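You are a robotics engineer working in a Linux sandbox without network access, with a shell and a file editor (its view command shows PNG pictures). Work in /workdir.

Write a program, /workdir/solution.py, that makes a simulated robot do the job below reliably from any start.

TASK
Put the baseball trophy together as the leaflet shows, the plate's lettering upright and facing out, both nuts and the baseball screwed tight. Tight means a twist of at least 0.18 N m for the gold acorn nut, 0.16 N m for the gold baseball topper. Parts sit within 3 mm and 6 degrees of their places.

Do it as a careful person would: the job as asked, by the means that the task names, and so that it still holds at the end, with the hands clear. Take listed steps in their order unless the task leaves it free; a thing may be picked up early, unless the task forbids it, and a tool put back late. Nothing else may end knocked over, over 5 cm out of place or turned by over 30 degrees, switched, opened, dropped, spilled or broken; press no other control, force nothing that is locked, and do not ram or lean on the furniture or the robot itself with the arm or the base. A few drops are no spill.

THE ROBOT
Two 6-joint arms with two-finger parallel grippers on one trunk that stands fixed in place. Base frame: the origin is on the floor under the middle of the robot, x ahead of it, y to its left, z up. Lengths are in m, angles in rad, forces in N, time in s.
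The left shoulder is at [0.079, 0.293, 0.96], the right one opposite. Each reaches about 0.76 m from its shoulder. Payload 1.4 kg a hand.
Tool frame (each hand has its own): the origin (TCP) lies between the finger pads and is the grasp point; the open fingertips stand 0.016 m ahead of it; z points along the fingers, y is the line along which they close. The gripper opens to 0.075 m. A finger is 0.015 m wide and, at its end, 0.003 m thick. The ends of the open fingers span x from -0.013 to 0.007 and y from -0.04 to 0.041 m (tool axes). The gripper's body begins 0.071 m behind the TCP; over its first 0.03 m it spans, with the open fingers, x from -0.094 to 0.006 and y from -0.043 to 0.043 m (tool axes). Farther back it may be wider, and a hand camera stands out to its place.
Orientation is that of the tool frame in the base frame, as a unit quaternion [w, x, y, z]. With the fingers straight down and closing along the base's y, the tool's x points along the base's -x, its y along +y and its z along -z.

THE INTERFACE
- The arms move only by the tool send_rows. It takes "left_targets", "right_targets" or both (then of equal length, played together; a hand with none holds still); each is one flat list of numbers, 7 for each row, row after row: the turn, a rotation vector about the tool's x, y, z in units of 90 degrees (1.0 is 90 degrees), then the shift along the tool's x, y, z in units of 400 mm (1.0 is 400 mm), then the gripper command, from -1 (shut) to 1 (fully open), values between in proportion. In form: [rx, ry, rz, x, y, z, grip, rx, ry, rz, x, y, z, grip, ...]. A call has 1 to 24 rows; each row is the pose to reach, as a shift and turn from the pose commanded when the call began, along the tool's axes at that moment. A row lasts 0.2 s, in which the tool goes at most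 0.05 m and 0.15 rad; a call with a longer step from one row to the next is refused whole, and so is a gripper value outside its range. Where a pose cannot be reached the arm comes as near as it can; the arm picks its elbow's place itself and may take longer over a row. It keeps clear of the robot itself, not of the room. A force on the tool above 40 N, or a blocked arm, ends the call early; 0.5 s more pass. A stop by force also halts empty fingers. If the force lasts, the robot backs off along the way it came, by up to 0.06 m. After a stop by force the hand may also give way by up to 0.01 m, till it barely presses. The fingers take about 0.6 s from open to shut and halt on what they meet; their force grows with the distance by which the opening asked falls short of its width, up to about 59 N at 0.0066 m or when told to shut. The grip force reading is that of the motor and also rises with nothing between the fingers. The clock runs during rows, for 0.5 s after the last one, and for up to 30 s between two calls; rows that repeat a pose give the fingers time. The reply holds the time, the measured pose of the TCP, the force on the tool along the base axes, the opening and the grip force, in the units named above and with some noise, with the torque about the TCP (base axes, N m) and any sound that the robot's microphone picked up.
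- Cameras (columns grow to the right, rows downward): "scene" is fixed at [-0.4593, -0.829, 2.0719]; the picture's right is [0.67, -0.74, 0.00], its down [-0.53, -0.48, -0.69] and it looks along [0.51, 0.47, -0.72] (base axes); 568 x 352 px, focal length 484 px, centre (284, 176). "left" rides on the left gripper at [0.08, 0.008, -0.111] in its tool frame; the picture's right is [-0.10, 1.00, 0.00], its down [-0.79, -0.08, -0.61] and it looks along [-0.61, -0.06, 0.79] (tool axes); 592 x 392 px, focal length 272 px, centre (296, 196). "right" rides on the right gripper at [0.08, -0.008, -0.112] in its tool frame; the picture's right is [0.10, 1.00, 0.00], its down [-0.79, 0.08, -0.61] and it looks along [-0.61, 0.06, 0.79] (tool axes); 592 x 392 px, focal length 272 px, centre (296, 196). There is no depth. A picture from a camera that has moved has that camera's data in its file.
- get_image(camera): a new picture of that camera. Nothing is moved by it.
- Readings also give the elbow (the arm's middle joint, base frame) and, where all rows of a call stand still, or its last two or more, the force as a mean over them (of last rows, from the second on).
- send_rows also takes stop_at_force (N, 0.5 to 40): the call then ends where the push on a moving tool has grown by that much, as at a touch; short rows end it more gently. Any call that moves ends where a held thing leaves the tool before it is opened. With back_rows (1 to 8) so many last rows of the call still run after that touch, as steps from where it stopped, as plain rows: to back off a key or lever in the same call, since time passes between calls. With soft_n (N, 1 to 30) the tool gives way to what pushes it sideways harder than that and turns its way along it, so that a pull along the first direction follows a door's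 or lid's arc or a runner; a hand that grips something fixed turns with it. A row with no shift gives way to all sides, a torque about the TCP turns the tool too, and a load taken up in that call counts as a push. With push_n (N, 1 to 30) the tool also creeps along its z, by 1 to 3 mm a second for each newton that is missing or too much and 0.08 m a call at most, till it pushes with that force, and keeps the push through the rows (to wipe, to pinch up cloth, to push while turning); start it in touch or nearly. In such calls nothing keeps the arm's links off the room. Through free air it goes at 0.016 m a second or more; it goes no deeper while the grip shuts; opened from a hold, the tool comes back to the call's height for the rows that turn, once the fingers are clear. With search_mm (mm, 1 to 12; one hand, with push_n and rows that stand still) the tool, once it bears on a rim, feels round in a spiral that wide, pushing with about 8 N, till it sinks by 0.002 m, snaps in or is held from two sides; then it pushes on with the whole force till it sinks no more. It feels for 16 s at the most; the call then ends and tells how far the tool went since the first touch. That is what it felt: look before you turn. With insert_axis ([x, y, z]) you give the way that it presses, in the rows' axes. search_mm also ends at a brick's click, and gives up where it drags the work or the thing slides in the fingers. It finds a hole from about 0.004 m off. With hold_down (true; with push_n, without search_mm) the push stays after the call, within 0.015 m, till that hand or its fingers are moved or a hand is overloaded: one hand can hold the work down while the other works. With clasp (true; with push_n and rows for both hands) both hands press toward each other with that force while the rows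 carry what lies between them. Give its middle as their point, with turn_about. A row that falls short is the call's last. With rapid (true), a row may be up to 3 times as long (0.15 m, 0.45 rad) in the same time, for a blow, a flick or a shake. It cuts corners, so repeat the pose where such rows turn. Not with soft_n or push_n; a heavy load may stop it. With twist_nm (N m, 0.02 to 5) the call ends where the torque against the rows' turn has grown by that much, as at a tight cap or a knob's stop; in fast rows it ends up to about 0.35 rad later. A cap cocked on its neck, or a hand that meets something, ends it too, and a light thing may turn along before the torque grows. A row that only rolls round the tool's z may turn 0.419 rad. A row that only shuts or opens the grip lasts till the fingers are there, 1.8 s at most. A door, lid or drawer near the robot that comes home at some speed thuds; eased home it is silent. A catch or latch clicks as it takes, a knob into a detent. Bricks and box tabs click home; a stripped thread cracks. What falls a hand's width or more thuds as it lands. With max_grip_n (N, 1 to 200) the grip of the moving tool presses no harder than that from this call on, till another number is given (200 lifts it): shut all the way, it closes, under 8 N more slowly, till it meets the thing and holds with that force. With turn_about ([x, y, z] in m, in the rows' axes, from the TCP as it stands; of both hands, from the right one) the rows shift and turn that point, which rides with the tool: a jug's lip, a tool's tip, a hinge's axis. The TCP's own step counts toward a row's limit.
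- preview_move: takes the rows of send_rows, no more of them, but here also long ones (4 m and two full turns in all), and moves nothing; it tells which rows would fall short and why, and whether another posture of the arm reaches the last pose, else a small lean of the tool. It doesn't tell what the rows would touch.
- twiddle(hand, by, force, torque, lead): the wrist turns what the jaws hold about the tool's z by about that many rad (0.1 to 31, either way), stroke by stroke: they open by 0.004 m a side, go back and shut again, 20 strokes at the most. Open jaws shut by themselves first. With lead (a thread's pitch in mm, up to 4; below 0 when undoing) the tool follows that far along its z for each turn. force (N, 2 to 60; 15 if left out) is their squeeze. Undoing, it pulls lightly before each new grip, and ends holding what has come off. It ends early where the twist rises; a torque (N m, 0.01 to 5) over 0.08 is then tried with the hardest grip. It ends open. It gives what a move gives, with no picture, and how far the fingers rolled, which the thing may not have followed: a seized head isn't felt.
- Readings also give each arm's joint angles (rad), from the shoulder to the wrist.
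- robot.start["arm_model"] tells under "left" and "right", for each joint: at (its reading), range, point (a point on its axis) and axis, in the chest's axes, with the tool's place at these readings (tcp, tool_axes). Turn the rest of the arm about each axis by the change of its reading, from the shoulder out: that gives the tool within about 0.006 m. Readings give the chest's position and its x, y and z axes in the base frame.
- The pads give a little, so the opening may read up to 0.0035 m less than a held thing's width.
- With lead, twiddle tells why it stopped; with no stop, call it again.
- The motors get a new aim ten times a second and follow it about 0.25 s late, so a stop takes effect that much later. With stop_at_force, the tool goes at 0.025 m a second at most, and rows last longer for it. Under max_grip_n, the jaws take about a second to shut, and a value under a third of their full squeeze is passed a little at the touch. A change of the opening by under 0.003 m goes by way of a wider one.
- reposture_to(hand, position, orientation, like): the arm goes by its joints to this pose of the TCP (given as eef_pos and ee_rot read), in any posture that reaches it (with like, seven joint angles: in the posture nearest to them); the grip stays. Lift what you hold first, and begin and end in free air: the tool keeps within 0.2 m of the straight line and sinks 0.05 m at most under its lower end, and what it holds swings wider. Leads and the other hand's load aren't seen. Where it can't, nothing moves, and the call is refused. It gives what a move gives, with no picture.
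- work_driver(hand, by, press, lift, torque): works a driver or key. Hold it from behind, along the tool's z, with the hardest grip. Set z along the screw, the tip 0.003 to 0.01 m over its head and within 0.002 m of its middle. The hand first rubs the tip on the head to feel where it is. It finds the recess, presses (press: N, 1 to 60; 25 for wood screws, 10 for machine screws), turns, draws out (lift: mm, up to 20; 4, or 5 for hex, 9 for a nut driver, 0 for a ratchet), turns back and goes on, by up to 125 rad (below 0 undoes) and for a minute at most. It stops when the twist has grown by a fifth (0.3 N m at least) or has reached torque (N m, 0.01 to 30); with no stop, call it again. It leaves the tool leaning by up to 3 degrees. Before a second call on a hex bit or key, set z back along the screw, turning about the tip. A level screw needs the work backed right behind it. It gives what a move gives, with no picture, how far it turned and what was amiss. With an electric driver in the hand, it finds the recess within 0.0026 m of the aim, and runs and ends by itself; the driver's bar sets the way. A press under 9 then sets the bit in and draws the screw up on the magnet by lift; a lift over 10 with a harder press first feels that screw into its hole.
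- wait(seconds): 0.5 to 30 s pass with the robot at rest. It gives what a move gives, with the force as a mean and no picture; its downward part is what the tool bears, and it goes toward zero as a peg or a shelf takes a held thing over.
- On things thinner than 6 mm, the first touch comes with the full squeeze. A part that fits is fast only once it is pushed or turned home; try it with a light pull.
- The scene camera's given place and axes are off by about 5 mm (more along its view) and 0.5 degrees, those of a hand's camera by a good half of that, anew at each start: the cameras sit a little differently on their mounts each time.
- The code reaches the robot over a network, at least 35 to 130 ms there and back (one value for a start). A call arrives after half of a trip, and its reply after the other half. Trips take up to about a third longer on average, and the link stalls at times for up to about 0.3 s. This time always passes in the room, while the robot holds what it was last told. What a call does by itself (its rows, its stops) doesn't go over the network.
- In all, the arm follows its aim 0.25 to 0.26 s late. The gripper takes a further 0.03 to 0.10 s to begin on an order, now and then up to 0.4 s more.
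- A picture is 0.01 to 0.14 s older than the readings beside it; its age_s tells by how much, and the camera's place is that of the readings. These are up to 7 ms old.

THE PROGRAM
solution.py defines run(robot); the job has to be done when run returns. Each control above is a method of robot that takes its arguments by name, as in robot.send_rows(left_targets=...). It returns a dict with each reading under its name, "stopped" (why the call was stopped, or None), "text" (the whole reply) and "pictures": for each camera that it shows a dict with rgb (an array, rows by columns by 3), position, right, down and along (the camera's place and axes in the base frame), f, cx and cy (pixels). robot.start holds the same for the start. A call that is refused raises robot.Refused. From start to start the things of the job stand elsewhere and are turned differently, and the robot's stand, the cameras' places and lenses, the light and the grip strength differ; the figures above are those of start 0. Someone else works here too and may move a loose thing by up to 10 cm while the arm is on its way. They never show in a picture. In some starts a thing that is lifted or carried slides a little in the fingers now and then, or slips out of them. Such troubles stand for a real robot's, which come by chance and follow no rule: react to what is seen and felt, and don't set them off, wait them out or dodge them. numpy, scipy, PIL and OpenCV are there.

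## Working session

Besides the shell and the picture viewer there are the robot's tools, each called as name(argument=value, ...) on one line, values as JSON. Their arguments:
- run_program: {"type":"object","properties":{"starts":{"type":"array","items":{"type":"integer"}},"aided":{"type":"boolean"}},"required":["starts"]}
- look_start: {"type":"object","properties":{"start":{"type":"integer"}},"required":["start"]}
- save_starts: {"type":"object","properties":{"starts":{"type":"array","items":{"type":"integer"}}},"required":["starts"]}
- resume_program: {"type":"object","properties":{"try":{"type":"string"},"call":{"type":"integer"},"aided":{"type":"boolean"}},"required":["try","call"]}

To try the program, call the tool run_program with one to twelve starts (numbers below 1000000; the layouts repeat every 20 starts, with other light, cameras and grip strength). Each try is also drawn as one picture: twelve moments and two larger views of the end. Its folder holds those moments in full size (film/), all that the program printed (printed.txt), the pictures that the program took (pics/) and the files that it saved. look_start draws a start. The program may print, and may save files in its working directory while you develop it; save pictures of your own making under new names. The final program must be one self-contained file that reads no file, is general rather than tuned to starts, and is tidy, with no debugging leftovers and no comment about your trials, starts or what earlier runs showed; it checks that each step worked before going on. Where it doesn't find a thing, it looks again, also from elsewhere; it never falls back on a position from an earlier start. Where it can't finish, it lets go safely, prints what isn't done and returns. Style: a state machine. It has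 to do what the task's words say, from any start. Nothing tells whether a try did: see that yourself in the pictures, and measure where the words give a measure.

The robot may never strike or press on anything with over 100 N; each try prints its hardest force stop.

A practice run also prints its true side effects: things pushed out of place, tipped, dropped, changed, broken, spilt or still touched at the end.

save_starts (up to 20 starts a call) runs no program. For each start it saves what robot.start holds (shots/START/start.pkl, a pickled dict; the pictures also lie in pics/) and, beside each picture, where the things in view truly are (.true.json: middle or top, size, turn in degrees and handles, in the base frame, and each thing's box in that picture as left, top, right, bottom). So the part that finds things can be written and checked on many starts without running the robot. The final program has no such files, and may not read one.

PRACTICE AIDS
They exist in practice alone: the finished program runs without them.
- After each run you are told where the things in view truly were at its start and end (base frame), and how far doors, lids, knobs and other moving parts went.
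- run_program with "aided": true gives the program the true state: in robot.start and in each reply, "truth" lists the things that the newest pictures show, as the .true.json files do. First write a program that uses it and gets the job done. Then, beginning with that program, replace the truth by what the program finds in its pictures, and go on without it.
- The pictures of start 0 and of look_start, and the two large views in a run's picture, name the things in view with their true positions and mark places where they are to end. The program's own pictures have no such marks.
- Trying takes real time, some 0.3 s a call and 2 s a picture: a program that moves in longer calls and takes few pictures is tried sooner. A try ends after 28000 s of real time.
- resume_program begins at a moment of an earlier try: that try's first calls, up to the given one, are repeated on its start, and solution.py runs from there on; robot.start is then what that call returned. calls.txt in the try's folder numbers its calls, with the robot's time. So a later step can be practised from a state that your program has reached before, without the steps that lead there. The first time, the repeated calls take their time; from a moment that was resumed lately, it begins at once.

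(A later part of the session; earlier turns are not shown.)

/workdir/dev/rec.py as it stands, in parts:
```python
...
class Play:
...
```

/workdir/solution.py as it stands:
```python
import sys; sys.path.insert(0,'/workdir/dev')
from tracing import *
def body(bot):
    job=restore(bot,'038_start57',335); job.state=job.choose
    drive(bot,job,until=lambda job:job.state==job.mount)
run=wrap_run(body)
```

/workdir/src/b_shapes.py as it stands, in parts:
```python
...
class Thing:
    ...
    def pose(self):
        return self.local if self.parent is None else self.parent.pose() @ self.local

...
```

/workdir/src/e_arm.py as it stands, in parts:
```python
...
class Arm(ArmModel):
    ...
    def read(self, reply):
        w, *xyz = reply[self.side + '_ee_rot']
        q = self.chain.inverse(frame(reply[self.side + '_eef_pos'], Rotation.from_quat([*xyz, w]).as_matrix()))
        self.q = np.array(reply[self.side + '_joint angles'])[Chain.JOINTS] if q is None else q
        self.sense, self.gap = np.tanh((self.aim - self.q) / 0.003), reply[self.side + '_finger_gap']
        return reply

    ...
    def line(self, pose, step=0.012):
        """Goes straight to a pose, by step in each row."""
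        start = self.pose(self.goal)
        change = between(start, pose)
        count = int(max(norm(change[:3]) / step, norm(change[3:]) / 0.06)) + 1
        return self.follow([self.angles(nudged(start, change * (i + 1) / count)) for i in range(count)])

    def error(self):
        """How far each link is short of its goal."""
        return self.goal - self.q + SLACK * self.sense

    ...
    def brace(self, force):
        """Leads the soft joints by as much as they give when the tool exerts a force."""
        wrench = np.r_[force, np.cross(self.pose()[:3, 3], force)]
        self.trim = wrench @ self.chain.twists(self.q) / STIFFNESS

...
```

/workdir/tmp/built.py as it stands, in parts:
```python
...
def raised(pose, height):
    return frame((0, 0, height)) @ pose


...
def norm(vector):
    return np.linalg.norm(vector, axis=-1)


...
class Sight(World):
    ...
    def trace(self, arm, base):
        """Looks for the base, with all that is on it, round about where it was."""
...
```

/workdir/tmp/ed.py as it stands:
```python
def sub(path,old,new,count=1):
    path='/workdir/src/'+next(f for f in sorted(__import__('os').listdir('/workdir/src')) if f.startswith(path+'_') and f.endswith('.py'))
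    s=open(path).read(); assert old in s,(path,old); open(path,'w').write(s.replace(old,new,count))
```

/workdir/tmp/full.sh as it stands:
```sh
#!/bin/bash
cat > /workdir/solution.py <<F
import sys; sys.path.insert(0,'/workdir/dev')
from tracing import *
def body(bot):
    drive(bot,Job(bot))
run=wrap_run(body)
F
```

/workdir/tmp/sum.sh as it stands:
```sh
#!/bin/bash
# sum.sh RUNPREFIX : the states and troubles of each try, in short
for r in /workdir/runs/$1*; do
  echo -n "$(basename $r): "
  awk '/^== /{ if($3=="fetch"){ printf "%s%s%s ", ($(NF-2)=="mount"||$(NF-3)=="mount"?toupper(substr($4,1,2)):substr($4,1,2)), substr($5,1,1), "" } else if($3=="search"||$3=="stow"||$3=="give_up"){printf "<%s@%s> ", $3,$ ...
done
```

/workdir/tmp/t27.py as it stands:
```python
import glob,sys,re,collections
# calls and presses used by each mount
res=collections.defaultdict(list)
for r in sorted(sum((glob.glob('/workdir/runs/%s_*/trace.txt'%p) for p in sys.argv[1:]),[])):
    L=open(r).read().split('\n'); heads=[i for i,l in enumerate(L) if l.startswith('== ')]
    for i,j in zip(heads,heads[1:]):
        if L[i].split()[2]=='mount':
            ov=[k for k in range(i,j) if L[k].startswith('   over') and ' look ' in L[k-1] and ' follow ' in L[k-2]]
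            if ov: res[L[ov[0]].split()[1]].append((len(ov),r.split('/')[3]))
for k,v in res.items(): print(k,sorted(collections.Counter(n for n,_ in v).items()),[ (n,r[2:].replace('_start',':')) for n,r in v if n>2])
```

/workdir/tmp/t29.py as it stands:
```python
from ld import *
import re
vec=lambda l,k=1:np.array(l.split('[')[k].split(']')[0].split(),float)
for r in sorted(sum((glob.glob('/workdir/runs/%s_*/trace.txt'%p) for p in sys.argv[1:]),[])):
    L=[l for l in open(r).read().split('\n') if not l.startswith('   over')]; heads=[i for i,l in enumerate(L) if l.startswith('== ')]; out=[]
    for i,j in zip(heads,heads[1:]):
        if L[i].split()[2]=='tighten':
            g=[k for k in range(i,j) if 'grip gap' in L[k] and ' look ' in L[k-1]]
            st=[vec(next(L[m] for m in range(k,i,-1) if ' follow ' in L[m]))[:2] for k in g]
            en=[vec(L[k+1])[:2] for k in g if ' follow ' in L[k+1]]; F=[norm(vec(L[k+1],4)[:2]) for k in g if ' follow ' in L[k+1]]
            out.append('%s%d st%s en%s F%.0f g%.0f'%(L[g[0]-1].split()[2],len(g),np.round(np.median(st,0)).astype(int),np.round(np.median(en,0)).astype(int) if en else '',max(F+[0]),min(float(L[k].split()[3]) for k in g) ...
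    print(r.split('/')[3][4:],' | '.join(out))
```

```bash
cd /workdir/tmp; sed -n 18,200p ../runs/041_start57/trace.txt | cut -c1-150; python - <<'E'
from ld import *
bot=Play('041_start57')
for n,e in enumerate(bot.log):
    if e[0]=='get_image': print(n+335,[ (t['name'][-4:],t['centre'],t['tilt']) for t in e[2].get('truth',[]) if 'slab' in t['name'] or 'nut' in t['name']])
E
```

```text
353 follow r err [ 1.4  1.  -2.9] [0.4 0.1 0.4] trim [0 0 0 0 0 0] F [-1.  0. -2.]
354 look r sl0.70 
== 354 fetch slab right [ 0.63 -0.46] tilt 46 rake [ 0.6  -0.59]
355 follow r err [0.3 0.4 1.8] [0.1 0.  0. ] trim [0 0 0 0 0 0] F [1. 0. 1.]
356 look r nu0.75 sl0.95 
357 follow r err [-1.  -0.8  1.3] [-0.1  0.3 -0. ] trim [0 0 0 0 0 0] F [ 1. -0.  1.]
358 look r nu0.75 sl0.92 
360 settle r err [0.7 0.5 0.6] [ 0.1 -0.2  0.1] trim [ 3  1 -4  4  1  2] F [-0.  1.  1.]
361 follow r err [-2.2  0.6 -0.8] [0.2 0.4 0. ] trim [ 3  1 -4  4  1  2] F [1. 0. 2.]
362 grip gap 51.2 56.0
== 362 rake
363 follow r err [-0.9  4.2 -0.6] [0.1 0.3 0.1] trim [ 3  1 -4  4  1  2] F [-4.  2.  2.]
364 follow r err [ 0.2  2.5 -0.8] [0.2 0.2 0.3] trim [-1  2 -5  0  0 -2] F [-6.  2.  1.]
365 follow r err [-0.6  4.3 -0.7] [0.4 0.2 0.5] trim [-2  1 -3 -3  2 -2] F [-7.  2.  2.]
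366 follow r err [-0.9  1.1 -0.4] [0.5 0.3 0.9] trim [-5  3 -7 -4  5 -3] F [-7.  3.  1.]
367 follow r err [-0.2  3.  -0.4] [0.4 0.2 0.3] trim [ -4   6 -12  -3  14   3] F [-8.  4.  2.]
368 follow r err [2.7 2.8 0.1] [ 0.4 -0.6  0.5] trim [ -5   8 -14  -5  17   2] F [ 0.  1. -0.]
369 follow r err [2.  1.5 0.3] [ 0.3 -0.7  0. ] trim [ -6   8 -16   0  23   1] F [ 1.  0. -1.]
370 follow r err [ 0.9 -0.5 -0.5] [-0.2 -0.2  0.2] trim [ -7  10 -19   5  27  -2] F [1. 2. 1.]
371 follow r err [ 2.4  0.3 -0.2] [-0.2 -0.2 -0.2] trim [ -7   9 -20  10  27   0] F [-1.  2.  0.]
372 follow r err [ 0.5 -0.6 -0. ] [ 0.2 -0.2  0.1] trim [-8  3 -9  6 25 -2] F [ 6.  0. -2.]
373 follow r err [-0.8 -0.  -0.6] [0.1 0.  0. ] trim [-7  3 -8  7 28 -2] F [ 2.  0. -0.]
374 follow r err [2.5 0.6 0. ] [ 0.1 -0.4  0.3] trim [ -7   4 -12   8  28  -2] F [ 1.  1. -2.]
375 follow r err [ 2.5 -1.  -0.2] [-0.1 -0.4 -0.1] trim [-7  3 -9 10 31 -1] F [ 3. -0. -2.]
376 follow r err [ 0.3 -1.8 -0.3] [-0.1 -0.2 -0.1] trim [-7 -2 -1 10 32 -3] F [ 5. -1. -1.]
377 follow r err [-13.1  -6.1  -0. ] [-0.3  2.4 -1.3] trim [-6 -3 -1 13 32 -2] F [-8.  2.  2.]
378 follow r err [-0.6 -4.8 -0.2] [-0.8 -0.1 -0.8] trim [ 0 -2 -1 -7 20 -3] F [ 8. -3. -2.]
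379 follow r err [-2.1 -4.  -0.5] [-0.3 -0.1 -0.3] trim [ 3 -6  4 -6 12 -5] F [ 6. -3. -2.]
381 grip gap 74.9 0.1
382 follow r err [-2.9  0.3 -2.9] [0.1 0.5 0.1] trim [0 0 0 0 0 0] F [-0.  0. -2.]
== 382 choose
== 382 search
383 look r to0.91 sl0.86 
384 follow r err [-0.4  4.   0.1] [0.1 0.1 0.1] trim [0 0 0 0 0 0] F [ 3. -1.  1.]
387 follow l err [ 0.6 -2.3 -1.6] [ 0.2  0.3 -0.4] trim [0 0 0 0 0 0] F [-2.  5. -2.]
388 look l ba0.93 bl0.74 co0.98 nu0.97 
390 follow l err [-0.9 -0.8 -0.6] [ 0.   0.1 -0.2] trim [0 0 0 0 0 0] F [2. 2. 0.]
392 follow r err [ 1.   0.9 -1.4] [-0.   0.3  0.2] trim [0 0 0 0 0 0] F [-4.  0. -2.]
393 look r ba0.85 bl0.76 pl0.00 co0.89 to1.00 nu0.97 nu1.00 
== 393 choose
== 393 fetch slab right [ 0.6 -0.6] tilt 33 ferry [ 0.44 -0.52]
394 follow r err [-0.5  1.4 -2.2] [ 0.7  0.2 -0. ] trim [0 0 0 0 0 0] F [-7.  2.  0.]
395 look r sl0.98 nu0.98 
396 follow r err [-0.5 -0.7 -2.6] [ 0.3  0.3 -0.3] trim [0 0 0 0 0 0] F [ 4. -2.  1.]
397 look r sl0.97 nu0.94 
398 settle r err [-0.1 -0.6 -0.7] [ 0.  -0.2 -0.1] trim [0 0 0 0 0 0] F [ 0. -1.  2.]
399 follow r err [-0.8 -0.2  0.9] [ 0.1 -0.1 -0.1] trim [0 0 0 0 0 0] F [-0. -0.  2.]
400 grip gap 4.8 56.9
401 follow r err [-12.5   8.3 -24.8] [ 1.7  3.4 -0.1] trim [0 0 0 0 0 0] F [-1.  0. -4.]
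402 look r sl0.65 nu0.79 | held [13.2  0.1 26.9] [ 4.4  1.3 97.4]
== 402 ferry
403 follow r err [ -9.2   6.2 -11.3] [1.7 2.5 0.1] trim [0 0 0 0 0 0] F [ 2.  1. -1.]
404 look r to0.85 sl0.88 nu0.88 | held [13.   0.1 26.5] [  4.4   1.4 120. ]
405 follow r err [-9.6  6.  -9.2] [1.2 2.3 0.3] trim [0 0 0 0 0 0] F [ 1.  0. -1.]
406 follow r err [-5.3  3.2  1.1] [0.5 1.  0.4] trim [  0  -8  -4 -16  -1   4] F [-2.  2.  5.]
407 grip gap 29.9 0.2
408 follow r err [-2.1 -1.4  0.4] [ 0.1  0.  -0.2] trim [0 0 0 0 0 0] F [-0.  0. -2.]
409 look r to0.72 sl0.85 nu0.87 
== 409 choose
== 409 fetch slab right [ 0.43 -0.52] tilt 0 mount [ 0.41 -0.26]
410 follow r err [-1.1 -0.1 -0.3] [-0.2  0.2  0.2] trim [0 0 0 0 0 0] F [-4.  2.  1.]
411 look r ba0.37 co0.87 ri0.91 sl0.90 nu0.96 
412 follow r err [-0.2 -0.6  1.6] [-0.4  0.2  0.1] trim [0 0 0 0 0 0] F [-1.  0.  2.]
413 look r ba0.41 ri1.00 sl0.86 
414 settle r err [ 0.5 -0.6 -0.7] [-0.1  0.4  0.1] trim [0 0 0 0 0 0] F [-0. -0.  1.]
415 follow r err [ 1.  -0.5 -0.4] [-0.3  0.2  0.1] trim [0 0 0 0 0 0] F [ 1. -1.  0.]
416 grip gap 4.9 57.4
417 follow r err [-2.7  2.4 -8.9] [0.3 1.1 0.5] trim [0 0 0 0 0 0] F [-2.  0. -4.]
418 look r ba0.45 co0.67 ri0.97 sl0.80 | held [ 0.7 -0.  27.8] [  1.1   0.7 119.6]
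338 [('slab', [0.416, -0.479, 0.733], 0), (' nut', [0.491, 0.052, 0.74], 0), (' nut', [0.709, -0.659, 0.74], 0)]
340 [('slab', [0.416, -0.479, 0.733], 0), (' nut', [0.491, 0.052, 0.74], 0), (' nut', [0.709, -0.659, 0.74], 0)]
347 [('slab', [0.405, -0.475, 0.76], 2), (' nut', [0.491, 0.052, 0.74], 0), (' nut', [0.709, -0.659, 0.74], 0)]
349 [('slab', [0.62, -0.464, 0.747], 2), (' nut', [0.491, 0.052, 0.74], 0), (' nut', [0.709, -0.659, 0.74], 0)]
354 [('slab', [0.627, -0.464, 0.733], 0), (' nut', [0.491, 0.052, 0.74], 0), (' nut', [0.709, -0.659, 0.74], 0)]
356 [('slab', [0.627, -0.464, 0.733], 0), (' nut', [0.491, 0.052, 0.74], 0), (' nut', [0.709, -0.659, 0.74], 0)]
358 [('slab', [0.627, -0.464, 0.733], 0), (' nut', [0.491, 0.052, 0.74], 0), (' nut', [0.709, -0.659, 0.74], 0)]
383 [('slab', [0.592, -0.604, 0.733], 0), (' nut', [0.491, 0.052, 0.74], 0), (' nut', [0.552, -0.724, 0.74], 0)]
388 [('slab', [0.592, -0.604, 0.733], 0), (' nut', [0.491, 0.052, 0.74], 0), (' nut', [0.552, -0.724, 0.74], 0)]
393 [('slab', [0.592, -0.604, 0.733], 0), (' nut', [0.491, 0.052, 0.74], 0), (' nut', [0.552, -0.724, 0.74], 0)]
395 [('slab', [0.592, -0.604, 0.733], 0), (' nut', [0.491, 0.052, 0.74], 0), (' nut', [0.552, -0.724, 0.74], 0)]
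397 [('slab', [0.592, -0.604, 0.733], 0), (' nut', [0.491, 0.052, 0.74], 0), (' nut', [0.552, -0.724, 0.74], 0)]
402 [('slab', [0.579, -0.596, 0.74], 4), (' nut', [0.491, 0.052, 0.74], 0), (' nut', [0.552, -0.724, 0.74], 0)]
404 [('slab', [0.428, -0.519, 0.755], 3), (' nut', [0.491, 0.052, 0.74], 0), (' nut', [0.552, -0.724, 0.74], 0)]
409 [('slab', [0.431, -0.52, 0.733], 0), (' nut', [0.491, 0.052, 0.74], 0), (' nut', [0.552, -0.724, 0.74], 0)]
411 [('slab', [0.431, -0.52, 0.733], 0), (' nut', [0.491, 0.052, 0.74], 0), (' nut', [0.552, -0.724, 0.74], 0)]
413 [('slab', [0.431, -0.52, 0.733], 0), (' nut', [0.491, 0.052, 0.74], 0), (' nut', [0.552, -0.724, 0.74], 0)]
418 [('slab', [0.428, -0.518, 0.759], 1), (' nut', [0.491, 0.052, 0.74], 0), (' nut', [0.552, -0.724, 0.74], 0)]
```

View /workdir/runs/041_start57/film.png

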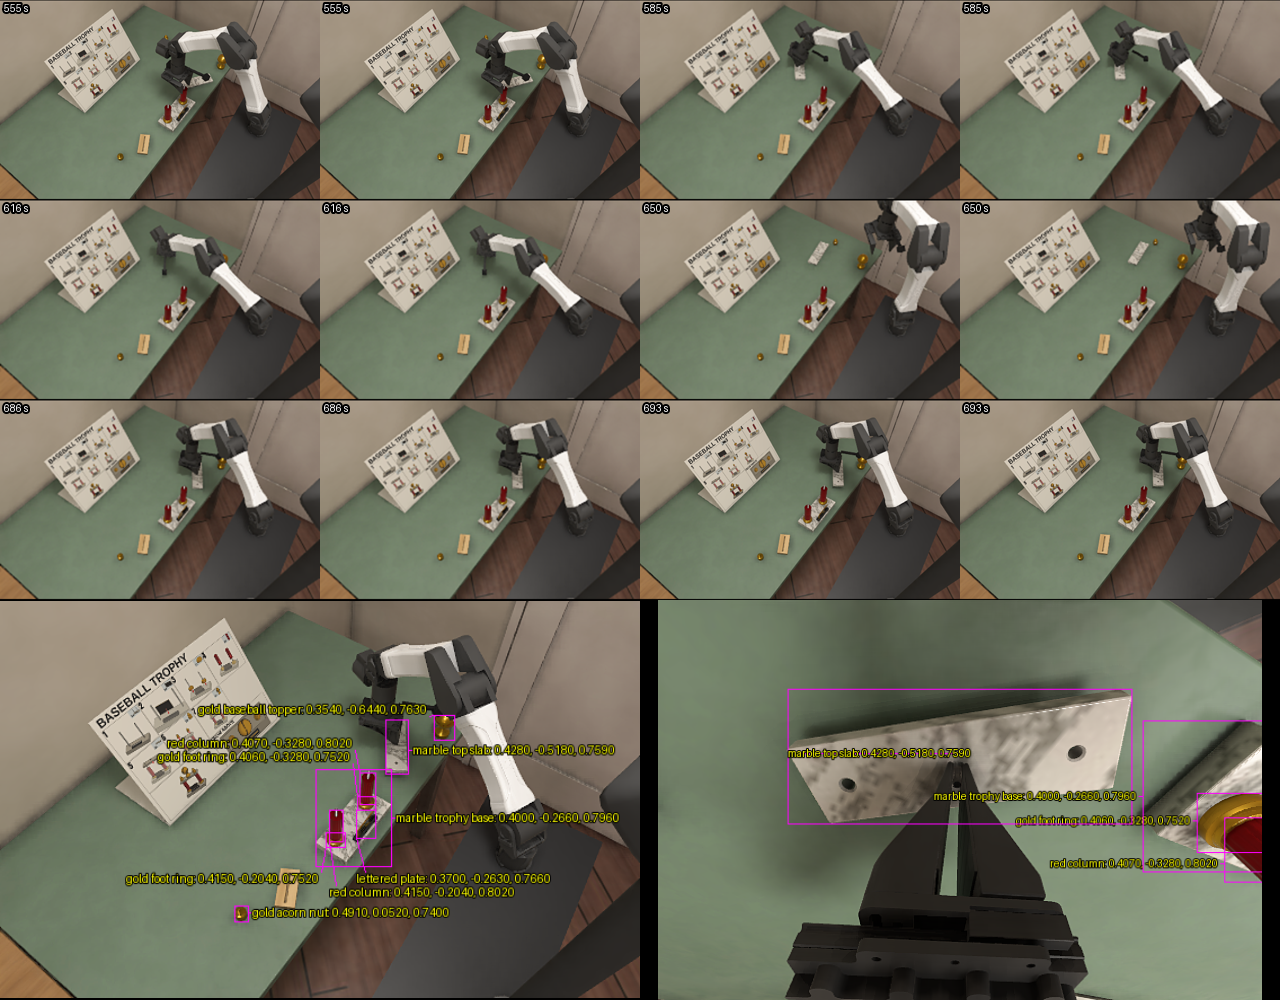

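```bash
cd /workdir/tmp; cat > t43.py <<'E'
import glob,re,sys,numpy as np,collections
np.set_printoptions(precision=1,suppress=True,linewidth=150)
# error of the arm after each lift, and jumps of held parts
D=collections.defaultdict(list)
for p in sys.argv[1:]:
  for f in sorted(glob.glob('/workdir/runs/%s*/trace.txt'%p)):
    L=open(f).read().split('\n'); kind=None; last=None; ev=[]
    vec=lambda l,k=1:np.array(l.split('[')[k].split(']')[0].split(),float)
    for i,l in enumerate(L):
        if l.startswith('==') and ' fetch ' in l: kind=l.split()[3]; tilt=int(l.split('tilt')[1].split()[0]); first=True; last=None
        if ' grip gap' in l and kind and first and kind!='base' and ' follow ' in L[i+1]:
            first=False; D[kind].append((vec(L[i+1])[2],tilt))
        if '| held' in l and kind!='base':
            h=vec(l.split('held')[1]); 
            if last is not None and np.linalg.norm(h-last)>3: ev.append('%s:%s%.0f'%(l.split()[0],kind[:2],np.linalg.norm(h-last)))
            last=h
    print(f.split('/')[-2],' '.join(ev))
for k,v in D.items():
    v=np.array(v); print(k,len(v),'upright',np.percentile(v[v[:,1]<5,0],[0,50,100]) if (v[:,1]<5).any() else '','tilted',np.percentile(v[v[:,1]>=5,0],[0,50,100]) if (v[:,1]>=5).any() else '')
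E
python t43.py 031 038
```

```text
031_start11 
031_start12 84:pl4
031_start13 
031_start20 
031_start21 147:pl3
031_start22 555:sl5
031_start24 
031_start25 149:pl6 618:sl7
031_start26 
031_start30 
031_start34 
031_start7 
038_start42 
038_start43 
038_start44 265:sl5
038_start45 
038_start46 
038_start48 
038_start49 
038_start55 
038_start56 
038_start57 86:pl4
038_start58 
038_start59 
nut 76 upright [-5.3 -2.   3.4] tilted [-9.2 -5.1 -1.6]
plate 24 upright  tilted [-4.8 -1.9  2.1]
ring 73 upright [-4.6 -2.2  1. ] tilted [-10.8  -4.5  -1.1]
column 75 upright [-4.8 -2.9  2.1] tilted [-15.7  -5.9  -1.6]
slab 34 upright [-16.7  -8.6  -2.6] tilted [-27.3 -23.6 -23. ]
topper 46 upright [-4.6 -3.  -0.2] tilted [-11.   -7.2   0.5]
```

```bash
cd /workdir/tmp; python - <<'E'
from ed import sub
sub('e','''    def relax(self):
''','''    def bear(self):
        """Leads the joints only by what they give under the held part; all but the slab are light."""
        self.brace((0, 0, SLAB_WEIGHT if self.held and self.held.kind == 'slab' else 0))

    def relax(self):
''')
sub('e','''OPEN = 0.075
''','''OPEN = 0.075
SLAB_WEIGHT = 3
''')
sub('i','''        self.active, arm.parked, arm.trim = arm, False, np.zeros(6)
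''','''        self.active, arm.parked = arm, False
        arm.bear()
''')
sub('i','''        arm.line(raised(arm.pose(arm.goal), 0.035), 0.008)
''','''        arm.bear()
        arm.line(raised(arm.pose(arm.goal), 0.035), 0.008)
''')
sub('i','''        arm.trim = np.zeros(6)
        poses =''','''        arm.bear()
        poses =''')
sub('i','''        arm.trim = 0.6 * arm.error()
''','''        arm.trim = 0.6 * (arm.trim + arm.error())
''')
E
bash full.sh; cp -r ../src ../bak/src_6
```

```text
(no output)
```

run_program(starts=[77,97,60,61,62,65,67,70,71,72,73,74], aided=true)

```text
start 77: the program ran to its end; ended at 1464 s after 738 calls; force stops 0; side effects: none; picture: runs/042_start77/film.png
truly, at the start (base frame, m): lettered plate middle [0.446, -0.048, 0.744], turned -63.0 degrees; gold foot ring middle [0.558, -0.02, 0.728], turned 47.0 degrees; red column middle [0.522, 0.107, 0.762], turned -49.0 degrees; gold foot ring middle [0.527, -0.403, 0.728], turned 62.0 degrees; red column middle [0.615, -0.46, 0.762], turned 98.0 degrees; marble top slab middle [0.416, -0.479, 0.733], turned 51.0 degrees; gold acorn nut middle [0.491, 0.052, 0.74], turned 115.0 degrees; gold acorn nut middle [0.709, -0.659, 0.74], turned 83.0 degrees; gold baseball topper middle [0.41, -0.182, 0.763], turned 134.0 degrees; slotted block middle [0.446, -0.048, 0.726], turned -63.0 degrees
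truly, at the end (base frame, m): gold foot ring middle [0.409, -0.327, 0.752], turned -19.0 degrees; red column middle [0.409, -0.328, 0.802], turned -107.0 degrees; gold foot ring middle [0.415, -0.203, 0.752], turned 13.0 degrees; red column middle [0.415, -0.202, 0.802], turned 109.0 degrees; marble top slab middle [0.412, -0.264, 0.858], turned 87.0 degrees; gold acorn nut middle [0.415, -0.203, 0.877], turned 45.0 degrees; gold acorn nut middle [0.409, -0.327, 0.877], turned 53.0 degrees; gold baseball topper middle [0.412, -0.264, 0.9], turned 116.0 degrees; marble trophy base middle [0.402, -0.264, 0.796], turned -93.0 degrees; folded grey jeans middle [0.621, 0.537, 0.76], turned -92.0 degrees
738 follow r err [-0.3  0.3 -0.6] [ 0.4 -0.  -0. ] trim [0 0 0 0 0 0] F [ 0.  2. -1.]
The trophy is together.

start 97: the program ran to its end; ended at 1455 s after 714 calls; force stops 0; side effects: none; picture: runs/042_start97/film.png
truly, at the start (base frame, m): lettered plate middle [0.446, -0.048, 0.744], turned -63.0 degrees; gold foot ring middle [0.558, -0.02, 0.728], turned 47.0 degrees; red column middle [0.522, 0.107, 0.762], turned -49.0 degrees; gold foot ring middle [0.527, -0.403, 0.728], turned 62.0 degrees; red column middle [0.615, -0.46, 0.762], turned 98.0 degrees; marble top slab middle [0.416, -0.479, 0.733], turned 51.0 degrees; gold acorn nut middle [0.491, 0.052, 0.74], turned 115.0 degrees; gold acorn nut middle [0.709, -0.659, 0.74], turned 83.0 degrees; gold baseball topper middle [0.41, -0.182, 0.763], turned 134.0 degrees; marble trophy base middle [0.575, -0.233, 0.796], turned -93.0 degrees; slotted block middle [0.446, -0.048, 0.726], turned -63.0 degrees; folded grey jeans middle [0.621, 0.537, 0.76], turned -92.0 degrees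; folded grey jeans middle [0.629, 0.538, 0.733], turned -95.0 degrees
truly, at the end (base frame, m): lettered plate middle [0.377, -0.258, 0.766], turned -94.0 degrees; gold foot ring middle [0.413, -0.322, 0.752], turned -2.0 degrees; red column middle [0.412, -0.322, 0.802], turned -111.0 degrees; gold foot ring middle [0.421, -0.199, 0.752], turned 13.0 degrees; red column middle [0.421, -0.198, 0.802], turned 108.0 degrees; marble top slab middle [0.417, -0.26, 0.858], turned 86.0 degrees; gold acorn nut middle [0.421, -0.199, 0.877], turned 42.0 degrees; gold acorn nut middle [0.413, -0.322, 0.877], turned 84.0 degrees; gold baseball topper middle [0.417, -0.26, 0.9], turned 115.0 degrees; marble trophy base middle [0.407, -0.26, 0.796], turned -94.0 degrees
714 follow r err [-0.3  3.5  2.1] [ 0.1 -0.1  0.1] trim [0 0 0 0 0 0] F [ 2. -3.  2.]
The trophy is together.

start 60: the program ran to its end; ended at 1392 s after 659 calls; force stops 0; side effects: none; picture: runs/042_start60/film.png
truly, at the start (base frame, m): lettered plate middle [0.498, 0.199, 0.744], turned -96.0 degrees; gold foot ring middle [0.58, 0.159, 0.728], turned 45.0 degrees; red column middle [0.378, 0.017, 0.762], turned 5.0 degrees; gold foot ring middle [0.64, -0.207, 0.728], turned 26.0 degrees; red column middle [0.399, -0.412, 0.762], turned 90.0 degrees; marble top slab middle [0.487, -0.272, 0.733], turned -62.0 degrees; gold acorn nut middle [0.55, 0.285, 0.74], turned -123.0 degrees; gold acorn nut middle [0.376, -0.19, 0.74], turned -166.0 degrees; gold baseball topper middle [0.665, 0.188, 0.763], turned -119.0 degrees; slotted block middle [0.498, 0.199, 0.726], turned -96.0 degrees; marble trophy base middle [0.575, -0.021, 0.796], turned -93.0 degrees
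truly, at the end (base frame, m): lettered plate middle [0.352, -0.195, 0.766], turned -94.0 degrees; gold foot ring middle [0.387, -0.259, 0.752], turned -19.0 degrees; red column middle [0.387, -0.259, 0.802], turned -46.0 degrees; gold foot ring middle [0.395, -0.134, 0.752], turned 85.0 degrees; red column middle [0.394, -0.134, 0.802], turned 102.0 degrees; marble top slab middle [0.391, -0.197, 0.858], turned -93.0 degrees; gold acorn nut middle [0.395, -0.135, 0.877], turned 152.0 degrees; gold baseball topper middle [0.391, -0.197, 0.9], turned 134.0 degrees; marble trophy base middle [0.381, -0.196, 0.796], turned -94.0 degrees
659 follow r err [-0.8  0.6  1.3] [-0. -0. -0.] trim [0 0 0 0 0 0] F [ 3. -3.  1.]
The trophy is together.

start 61: the program ran to its end; ended at 1494 s after 750 calls; force stops 0; side effects: none; picture: runs/042_start61/film.png
truly, at the start (base frame, m): lettered plate middle [0.565, 0.19, 0.744], turned -100.0 degrees; gold foot ring middle [0.639, 0.144, 0.728], turned 49.0 degrees; red column middle [0.767, 0.2, 0.762], turned 161.0 degrees; gold foot ring middle [0.459, -0.218, 0.728], turned 74.0 degrees; red column middle [0.564, -0.294, 0.762], turned -96.0 degrees; marble top slab middle [0.485, -0.413, 0.733], turned 175.0 degrees; gold acorn nut middle [0.513, 0.3, 0.74], turned 53.0 degrees; gold acorn nut middle [0.668, -0.272, 0.74], turned -39.0 degrees; gold baseball topper middle [0.455, 0.112, 0.763], turned -143.0 degrees; slotted block middle [0.565, 0.19, 0.726], turned -100.0 degrees; marble trophy base middle [0.61, -0.056, 0.796], turned -93.0 degrees
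truly, at the end (base frame, m): lettered plate middle [0.397, -0.193, 0.766], turned -92.0 degrees; gold foot ring middle [0.435, -0.256, 0.752], turned -50.0 degrees; gold foot ring middle [0.439, -0.132, 0.752], turned 67.0 degrees; red column middle [0.439, -0.132, 0.802], turned 172.0 degrees; marble top slab middle [0.436, -0.195, 0.858], turned -92.0 degrees; gold acorn nut middle [0.434, -0.256, 0.877], turned -153.0 degrees; gold acorn nut middle [0.439, -0.132, 0.877], turned -55.0 degrees; gold baseball topper middle [0.436, -0.195, 0.901], turned 167.0 degrees; marble trophy base middle [0.427, -0.194, 0.796], turned -93.0 degrees
750 follow r err [ 0.4 -0.9  0.1] [ 0.1 -0.2 -0.3] trim [0 0 0 0 0 0] F [ 3. -2.  2.]
The trophy is together.

start 62: the program ran to its end; ended at 1249 s after 582 calls; force stops 0; side effects: none; picture: runs/042_start62/film.png
truly, at the start (base frame, m): lettered plate middle [0.395, 0.182, 0.744], turned -93.0 degrees; gold foot ring middle [0.55, 0.197, 0.728], turned 13.0 degrees; red column middle [0.609, 0.155, 0.762], turned 140.0 degrees; gold foot ring middle [0.544, -0.179, 0.728], turned 35.0 degrees; red column middle [0.411, -0.41, 0.762], turned 146.0 degrees; marble top slab middle [0.479, -0.308, 0.733], turned -47.0 degrees; gold acorn nut middle [0.41, 0.305, 0.74], turned -108.0 degrees; gold acorn nut middle [0.375, -0.147, 0.74], turned 104.0 degrees; gold baseball topper middle [0.418, 0.418, 0.763], turned -67.0 degrees; slotted block middle [0.395, 0.182, 0.726], turned -93.0 degrees; marble trophy base middle [0.504, -0.021, 0.796], turned -93.0 degrees
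truly, at the end (base frame, m): lettered plate middle [0.313, 0.008, 0.766], turned -98.0 degrees; gold foot ring middle [0.36, 0.064, 0.752], turned -97.0 degrees; red column middle [0.36, 0.063, 0.802], turned 135.0 degrees; gold foot ring middle [0.343, -0.059, 0.752], turned -50.0 degrees; red column middle [0.343, -0.059, 0.802], turned 172.0 degrees; marble top slab middle [0.353, 0.002, 0.858], turned 82.0 degrees; gold acorn nut middle [0.36, 0.063, 0.877], turned -156.0 degrees; gold baseball topper middle [0.353, 0.002, 0.9], turned -104.0 degrees; folded grey jeans middle [0.55, 0.749, 0.76], turned -92.0 degrees
582 follow l err [ 0.5 -0.4  0.6] [0.3 0.5 0.1] trim [0 0 0 0 0 0] F [4. 2. 1.]
The trophy is together.

start 65: the program ran to its end; ended at 1270 s after 581 calls; force stops 0; side effects: none; picture: runs/042_start65/film.png
truly, at the start (base frame, m): lettered plate middle [0.437, 0.12, 0.744], turned -113.0 degrees; gold foot ring middle [0.627, 0.099, 0.728], turned 66.0 degrees; red column middle [0.394, 0.033, 0.762], turned -94.0 degrees; gold foot ring middle [0.435, -0.231, 0.728], turned 61.0 degrees; red column middle [0.427, -0.421, 0.762], turned -115.0 degrees; marble top slab middle [0.336, -0.317, 0.733], turned 98.0 degrees; gold acorn nut middle [0.568, 0.049, 0.74], turned 107.0 degrees; gold acorn nut middle [0.55, -0.321, 0.74], turned -44.0 degrees; gold baseball topper middle [0.488, 0.237, 0.763], turned 100.0 degrees; slotted block middle [0.437, 0.12, 0.726], turned -113.0 degrees; marble trophy base middle [0.504, -0.092, 0.796], turned -93.0 degrees
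truly, at the end (base frame, m): lettered plate middle [0.299, -0.092, 0.766], turned -98.0 degrees; gold foot ring middle [0.33, -0.159, 0.752], turned -61.0 degrees; red column middle [0.33, -0.159, 0.802], turned 168.0 degrees; gold foot ring middle [0.348, -0.037, 0.752], turned 67.0 degrees; red column middle [0.348, -0.036, 0.802], turned -94.0 degrees; marble top slab middle [0.339, -0.098, 0.858], turned 82.0 degrees; gold acorn nut middle [0.33, -0.159, 0.877], turned 26.0 degrees; gold acorn nut middle [0.348, -0.037, 0.877], turned -123.0 degrees; gold baseball topper middle [0.339, -0.098, 0.9], turned 60.0 degrees; folded grey jeans middle [0.55, 0.678, 0.76], turned -92.0 degrees; folded grey jeans middle [0.558, 0.679, 0.733], turned -95.0 degrees
581 follow l err [0.6 0.5 0.3] [ 0.3 -0.4  0. ] trim [0 0 0 0 0 0] F [ 1. -0. -2.]
The trophy is together.

start 67: the program ran to its end; ended at 1494 s after 745 calls; force stops 0; side effects: none; picture: runs/042_start67/film.png
truly, at the start (base frame, m): lettered plate middle [0.459, 0.089, 0.744], turned -83.0 degrees; gold foot ring middle [0.692, 0.106, 0.728], turned 55.0 degrees; red column middle [0.643, 0.063, 0.762], turned -106.0 degrees; gold foot ring middle [0.489, -0.218, 0.728], turned 66.0 degrees; red column middle [0.408, -0.136, 0.762], turned -156.0 degrees; marble top slab middle [0.427, -0.361, 0.733], turned 63.0 degrees; gold acorn nut middle [0.454, 0.221, 0.74], turned -33.0 degrees; gold acorn nut middle [0.634, -0.348, 0.74], turned -77.0 degrees; gold baseball topper middle [0.409, -0.026, 0.763], turned 96.0 degrees; slotted block middle [0.459, 0.089, 0.726], turned -83.0 degrees; marble trophy base middle [0.575, -0.091, 0.796], turned -93.0 degrees
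truly, at the end (base frame, m): lettered plate middle [0.354, -0.197, 0.766], turned -94.0 degrees; gold foot ring middle [0.388, -0.262, 0.752], turned -42.0 degrees; red column middle [0.397, -0.137, 0.802], turned -126.0 degrees; gold foot ring middle [0.397, -0.138, 0.752], turned -178.0 degrees; red column middle [0.389, -0.261, 0.802], turned -168.0 degrees; marble top slab middle [0.393, -0.2, 0.858], turned 86.0 degrees; gold acorn nut middle [0.389, -0.262, 0.877], turned -111.0 degrees; gold acorn nut middle [0.398, -0.138, 0.877], turned -95.0 degrees; marble trophy base middle [0.383, -0.199, 0.796], turned -94.0 degrees
745 follow r err [1.9 0.6 0. ] [-0.  -0.2  0.2] trim [0 0 0 0 0 0] F [1. 0. 0.]
The trophy is together.

start 70: the program ran to its end; ended at 1423 s after 696 calls; force stops 0; side effects: none; picture: runs/042_start70/film.png
truly, at the start (base frame, m): lettered plate middle [0.391, 0.22, 0.744], turned -68.0 degrees; gold foot ring middle [0.525, 0.178, 0.728], turned 55.0 degrees; red column middle [0.441, 0.114, 0.762], turned -42.0 degrees; gold foot ring middle [0.555, -0.202, 0.728], turned 54.0 degrees; red column middle [0.557, -0.281, 0.762], turned 44.0 degrees; marble top slab middle [0.375, -0.239, 0.733], turned -69.0 degrees; gold acorn nut middle [0.382, 0.083, 0.74], turned -38.0 degrees; gold acorn nut middle [0.61, -0.318, 0.74], turned -68.0 degrees; gold baseball topper middle [0.448, 0.415, 0.763], turned 38.0 degrees; slotted block middle [0.391, 0.22, 0.726], turned -68.0 degrees; marble trophy base middle [0.504, -0.021, 0.796], turned -93.0 degrees
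truly, at the end (base frame, m): lettered plate middle [0.307, -0.16, 0.766], turned -93.0 degrees; gold foot ring middle [0.343, -0.223, 0.752], turned -84.0 degrees; red column middle [0.343, -0.223, 0.802], turned -92.0 degrees; gold foot ring middle [0.351, -0.1, 0.752], turned -38.0 degrees; red column middle [0.35, -0.099, 0.802], turned 145.0 degrees; marble top slab middle [0.346, -0.162, 0.858], turned -93.0 degrees; gold acorn nut middle [0.351, -0.099, 0.877], turned 173.0 degrees; gold acorn nut middle [0.343, -0.223, 0.877], turned -102.0 degrees; gold baseball topper middle [0.346, -0.162, 0.9], turned -41.0 degrees; slotted block middle [0.388, 0.219, 0.726], turned -68.0 degrees
696 follow r err [-0.5 -0.8  0.7] [ 0.1  0.2 -0.1] trim [0 0 0 0 0 0] F [ 3. -1.  1.]
The trophy is together.

start 71: the program ran to its end; ended at 1377 s after 652 calls; force stops 0; side effects: none; picture: runs/042_start71/film.png
truly, at the start (base frame, m): lettered plate middle [0.438, -0.038, 0.744], turned -85.0 degrees; gold foot ring middle [0.591, -0.054, 0.728], turned 50.0 degrees; red column middle [0.635, 0.052, 0.762], turned -115.0 degrees; gold foot ring middle [0.428, -0.28, 0.728], turned 46.0 degrees; red column middle [0.676, -0.554, 0.762], turned 4.0 degrees; marble top slab middle [0.425, -0.466, 0.733], turned -166.0 degrees; gold acorn nut middle [0.437, 0.141, 0.74], turned -19.0 degrees; gold acorn nut middle [0.371, -0.232, 0.74], turned -109.0 degrees; gold baseball topper middle [0.488, 0.202, 0.763], turned -78.0 degrees; slotted block middle [0.438, -0.038, 0.726], turned -85.0 degrees; marble trophy base middle [0.539, -0.198, 0.796], turned -93.0 degrees
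truly, at the end (base frame, m): lettered plate middle [0.33, -0.198, 0.766], turned -94.0 degrees; gold foot ring middle [0.366, -0.262, 0.752], turned 31.0 degrees; red column middle [0.365, -0.262, 0.802], turned -139.0 degrees; gold foot ring middle [0.374, -0.139, 0.752], turned 87.0 degrees; red column middle [0.374, -0.138, 0.802], turned 44.0 degrees; marble top slab middle [0.37, -0.2, 0.858], turned -94.0 degrees; gold acorn nut middle [0.366, -0.262, 0.877], turned -34.0 degrees; gold acorn nut middle [0.375, -0.139, 0.877], turned -143.0 degrees; gold baseball topper middle [0.37, -0.2, 0.9], turned -128.0 degrees; marble trophy base middle [0.36, -0.2, 0.796], turned -94.0 degrees; folded grey jeans middle [0.594, 0.573, 0.733], turned -95.0 degrees
652 follow r err [-2.   0.  -1.3] [ 0.2  0.6 -0.3] trim [0 0 0 0 0 0] F [-2.  3. -1.]
The trophy is together.

start 72: the program ran to its end; ended at 1409 s after 651 calls; force stops 0; side effects: none; picture: runs/042_start72/film.png
truly, at the start (base frame, m): lettered plate middle [0.59, 0.043, 0.744], turned -54.0 degrees; gold foot ring middle [0.463, 0.019, 0.728], turned 30.0 degrees; red column middle [0.651, 0.088, 0.762], turned -66.0 degrees; gold foot ring middle [0.463, -0.334, 0.728], turned 73.0 degrees; red column middle [0.435, -0.473, 0.762], turned -31.0 degrees; marble top slab middle [0.394, -0.594, 0.733], turned -8.0 degrees; gold acorn nut middle [0.568, 0.217, 0.74], turned 109.0 degrees; gold acorn nut middle [0.363, -0.316, 0.74], turned -54.0 degrees; gold baseball topper middle [0.371, -0.086, 0.763], turned 12.0 degrees; folded grey jeans middle [0.55, 0.607, 0.76], turned -92.0 degrees; marble trophy base middle [0.504, -0.162, 0.796], turned -93.0 degrees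; folded grey jeans middle [0.558, 0.608, 0.733], turned -95.0 degrees
truly, at the end (base frame, m): lettered plate middle [0.31, -0.158, 0.766], turned -98.0 degrees; gold foot ring middle [0.342, -0.224, 0.752], turned -109.0 degrees; red column middle [0.341, -0.225, 0.802], turned -147.0 degrees; gold foot ring middle [0.357, -0.102, 0.752], turned 80.0 degrees; red column middle [0.357, -0.1, 0.802], turned 7.0 degrees; marble top slab middle [0.349, -0.162, 0.858], turned 83.0 degrees; gold acorn nut middle [0.341, -0.224, 0.877], turned 33.0 degrees; gold acorn nut middle [0.358, -0.101, 0.877], turned -42.0 degrees; gold baseball topper middle [0.349, -0.162, 0.9], turned -11.0 degrees; folded grey jeans middle [0.55, 0.607, 0.76], turned -92.0 degrees; folded grey jeans middle [0.558, 0.608, 0.733], turned -95.0 degrees
651 follow r err [-0.4  0.1 -0.6] [0.2 0.4 0.2] trim [0 0 0 0 0 0] F [-2.  3. -2.]
The trophy is together.

start 73: the program ran to its end; ended at 1630 s after 792 calls; force stops 0; side effects: none; picture: runs/042_start73/film.png
truly, at the start (base frame, m): lettered plate middle [0.43, 0.02, 0.744], turned -124.0 degrees; gold foot ring middle [0.554, 0.126, 0.728], turned 21.0 degrees; red column middle [0.736, 0.123, 0.762], turned 53.0 degrees; gold foot ring middle [0.561, -0.292, 0.728], turned 52.0 degrees; red column middle [0.358, -0.255, 0.762], turned 61.0 degrees; marble top slab middle [0.494, -0.359, 0.733], turned -58.0 degrees; gold acorn nut middle [0.513, 0.066, 0.74], turned -63.0 degrees; gold acorn nut middle [0.644, -0.325, 0.74], turned 10.0 degrees; gold baseball topper middle [0.486, 0.313, 0.763], turned 172.0 degrees; slotted block middle [0.43, 0.02, 0.726], turned -124.0 degrees; marble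 trophy base middle [0.575, -0.092, 0.796], turned -93.0 degrees
truly, at the end (base frame, m): lettered plate middle [0.376, -0.159, 0.766], turned -93.0 degrees; gold foot ring middle [0.412, -0.223, 0.752], turned -73.0 degrees; gold foot ring middle [0.418, -0.099, 0.752], turned -26.0 degrees; red column middle [0.418, -0.099, 0.802], turned 43.0 degrees; marble top slab middle [0.416, -0.161, 0.858], turned -93.0 degrees; gold baseball topper middle [0.416, -0.161, 0.9], turned 79.0 degrees
792 follow r err [ 0.5 -1.5 -1.4] [-0.   0.1 -0.1] trim [0 0 0 0 0 0] F [ 2. -2.  2.]
The trophy is together.

start 74: the program ran to its end; ended at 1288 s after 593 calls; force stops 0; side effects: none; picture: runs/042_start74/film.png
truly, at the start (base frame, m): lettered plate middle [0.38, -0.01, 0.744], turned -125.0 degrees; gold foot ring middle [0.468, 0.027, 0.728], turned 58.0 degrees; red column middle [0.582, 0.138, 0.762], turned 50.0 degrees; gold foot ring middle [0.488, -0.342, 0.728], turned 34.0 degrees; red column middle [0.547, -0.401, 0.762], turned -170.0 degrees; marble top slab middle [0.385, -0.443, 0.733], turned -86.0 degrees; gold acorn nut middle [0.58, 0.024, 0.74], turned 67.0 degrees; gold acorn nut middle [0.574, -0.458, 0.74], turned 153.0 degrees; gold baseball topper middle [0.441, 0.284, 0.763], turned 88.0 degrees; slotted block middle [0.38, -0.01, 0.726], turned -125.0 degrees; marble trophy base middle [0.504, -0.162, 0.796], turned -93.0 degrees
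truly, at the end (base frame, m): lettered plate middle [0.307, -0.18, 0.766], turned -95.0 degrees; gold foot ring middle [0.341, -0.247, 0.752], turned 98.0 degrees; red column middle [0.341, -0.246, 0.802], turned -46.0 degrees; gold foot ring middle [0.353, -0.122, 0.752], turned -31.0 degrees; red column middle [0.353, -0.123, 0.802], turned 144.0 degrees; marble top slab middle [0.347, -0.184, 0.858], turned -96.0 degrees; gold acorn nut middle [0.342, -0.246, 0.877], turned 3.0 degrees; gold acorn nut middle [0.353, -0.123, 0.877], turned 48.0 degrees; gold baseball topper middle [0.347, -0.184, 0.9], turned 23.0 degrees; folded grey jeans middle [0.55, 0.607, 0.76], turned -92.0 degrees; marble trophy base middle [0.337, -0.184, 0.796], turned -95.0 degrees
593 follow l err [-0.2  0.5 -0.4] [-0.2 -0.1 -0.2] trim [0 0 0 0 0 0] F [3. 1. 2.]
The trophy is together.
```

```bash
cd /workdir/tmp; bash sum.sh 042; python t27.py 042; python t43.py 042; python t29.py 042 2>&1 | tail -15
```

```text
042_start60: slr nur bar pll rir RIr ril RIr COr COr slr NUr nul NUr tol 
    !!539: the topper is not where it should be
    <search@546> tol tor 
042_start61: rir bar <search@74> pll RIr 
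    !!179: the ring is not where it should be
    <search@183> RIr ril RIr COr col COr slr nur NUr nul NUr tor TOr 
042_start62: bar PLr RIl RIr col COl COr slr sll sll NUl NUr tol 
042_start65: bar plr RIr ril RIr COr COr slr NUr nur NUr tor tor 
042_start67: rir cor slr bar pll RIr cor ril RIr COr COr slr nur NUr nur NUr tor 
042_start70: slr bar PLl RIr ril RIr cor col COr SLr nur nur NUr tol TOr 
042_start71: nur rir bar pll RIr rir RIr cor COr cor COr slr NUr nul NUr tor tor 
042_start72: tor 
    !!25: the topper is not where it should be
    <search@31> tor bar PLl rir RIr cor col COr SLr nur nul 
    !!419: the nut is not where it should be
    <search@432> nul NUr TOr 
042_start73: cor bar PLr rir rir 
    !!243: the right arm was held up
    <search@255> rir RIr cor col COr SLr nur nur nur NUr tol tor TOr 
042_start74: bar PLr RIr 
    !!101: the ring is not where it should be
    <search@105> RIr RIr COr col COr SLr NUr nur NUr tor TOr 
042_start77: tor bar PLr rir rir RIr cor cor col COr slr slr <search@344> slr SLr nur 
    !!391: the right arm cannot reach that far
    <search@395> nur nur nur NUr TOr 
042_start97: tor bar PLr rir rir RIr cor cor col COr slr slr <search@324> slr SLr nur nur nur 
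    !!496: the nut is not where it should be
    <search@500> nur NUr TOr 
plate [(1, 3), (2, 3), (3, 3), (4, 1), (6, 2)] [(3, '2:60'), (3, '2:61'), (6, '2:67'), (4, '2:72'), (6, '2:73'), (3, '2:74')]
ring [(1, 23), (2, 1)] []
column [(1, 24)] []
slab [(1, 12)] []
nut [(1, 24)] []
topper [(1, 11), (2, 1)] []
042_start60 229:ri4
042_start61 
042_start62 251:sl7 289:nu3
042_start65 
042_start67 
042_start70 
042_start71 
042_start72 
042_start73 204:pl4
042_start74 
042_start77 
042_start97 
slab 23 upright [-3.6 -2.1 -0.6] tilted [-3.8 -2.4 -0.3]
nut 43 upright [-4.8 -2.5 -0.2] tilted [-9.8 -5.2  6.8]
plate 12 upright  tilted [-3.2 -0.6  1.3]
ring 38 upright [-4.4 -3.  -0.8] tilted [-9.3 -4.2 -1.7]
column 39 upright [-4.4 -3.1  0.8] tilted [-13.   -6.   -3.1]
topper 24 upright [-4.7 -2.9 -0.1] tilted [-12.1  -6.9  -2.1]
start60 r10 st[0 1] en[ 3 -4] F4 g25 | r10 st[-1  1] en[ 2 -7] F7 g25 | r7 st[-1  1] en[ 2 -4] F3 g52
start61 r10 st[-1  0] en[-2  3] F9 g25 | r9 st[0 1] en[0 1] F5 g25 | r7 st[0 1] en[-1  4] F4 g52
start62 l10 st[0 1] en[0 0] F3 g25 | r10 st[-2  1] en[1 1] F7 g25 | l7 st[0 1] en[ 0 -1] F4 g52
start65 r10 st[0 0] en[ 3 -3] F6 g25 | r10 st[0 2] en[ 1 -4] F5 g25 | r7 st[-1  1] en[ 4 -5] F4 g51
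start67 r10 st[0 1] en[-2  2] F5 g25 | r10 st[0 0] en[0 1] F4 g25 | r7 st[0 1] en[-1  2] F4 g52
start70 r10 st[-2  1] en[ 4 -1] F7 g25 | r10 st[0 1] en[ 4 -4] F6 g25 | r7 st[0 0] en[2 0] F6 g52
start71 r10 st[ 0 -1] en[0 3] F9 g25 | r10 st[0 1] en[0 1] F6 g25 | r7 st[0 2] en[-1  4] F5 g52
start72 r10 st[-1  1] en[ 3 -4] F4 g25 | r10 st[-1  1] en[ 1 -5] F4 g25 | r7 st[-1  2] en[ 3 -4] F2 g52
start73 r10 st[-1  1] en[ 0 -2] F9 g25 | r10 st[-1  1] en[ 1 -7] F7 g25 | r7 st[0 1] en[ 2 -2] F4 g52
start74 r10 st[-1  1] en[ 3 -2] F7 g25 | r10 st[-1  0] en[ 3 -4] F5 g25 | r7 st[0 1] en[ 2 -1] F6 g52
start77 r10 st[-1  0] en[2 2] F6 g25 | r10 st[0 1] en[1 1] F4 g25 | r7 st[0 0] en[1 3] F7 g52
start97 r10 st[0 0] en[0 2] F6 g25 | r10 st[0 1] en[0 1] F4 g25 | r7 st[0 0] en[0 3] F3 g52
```

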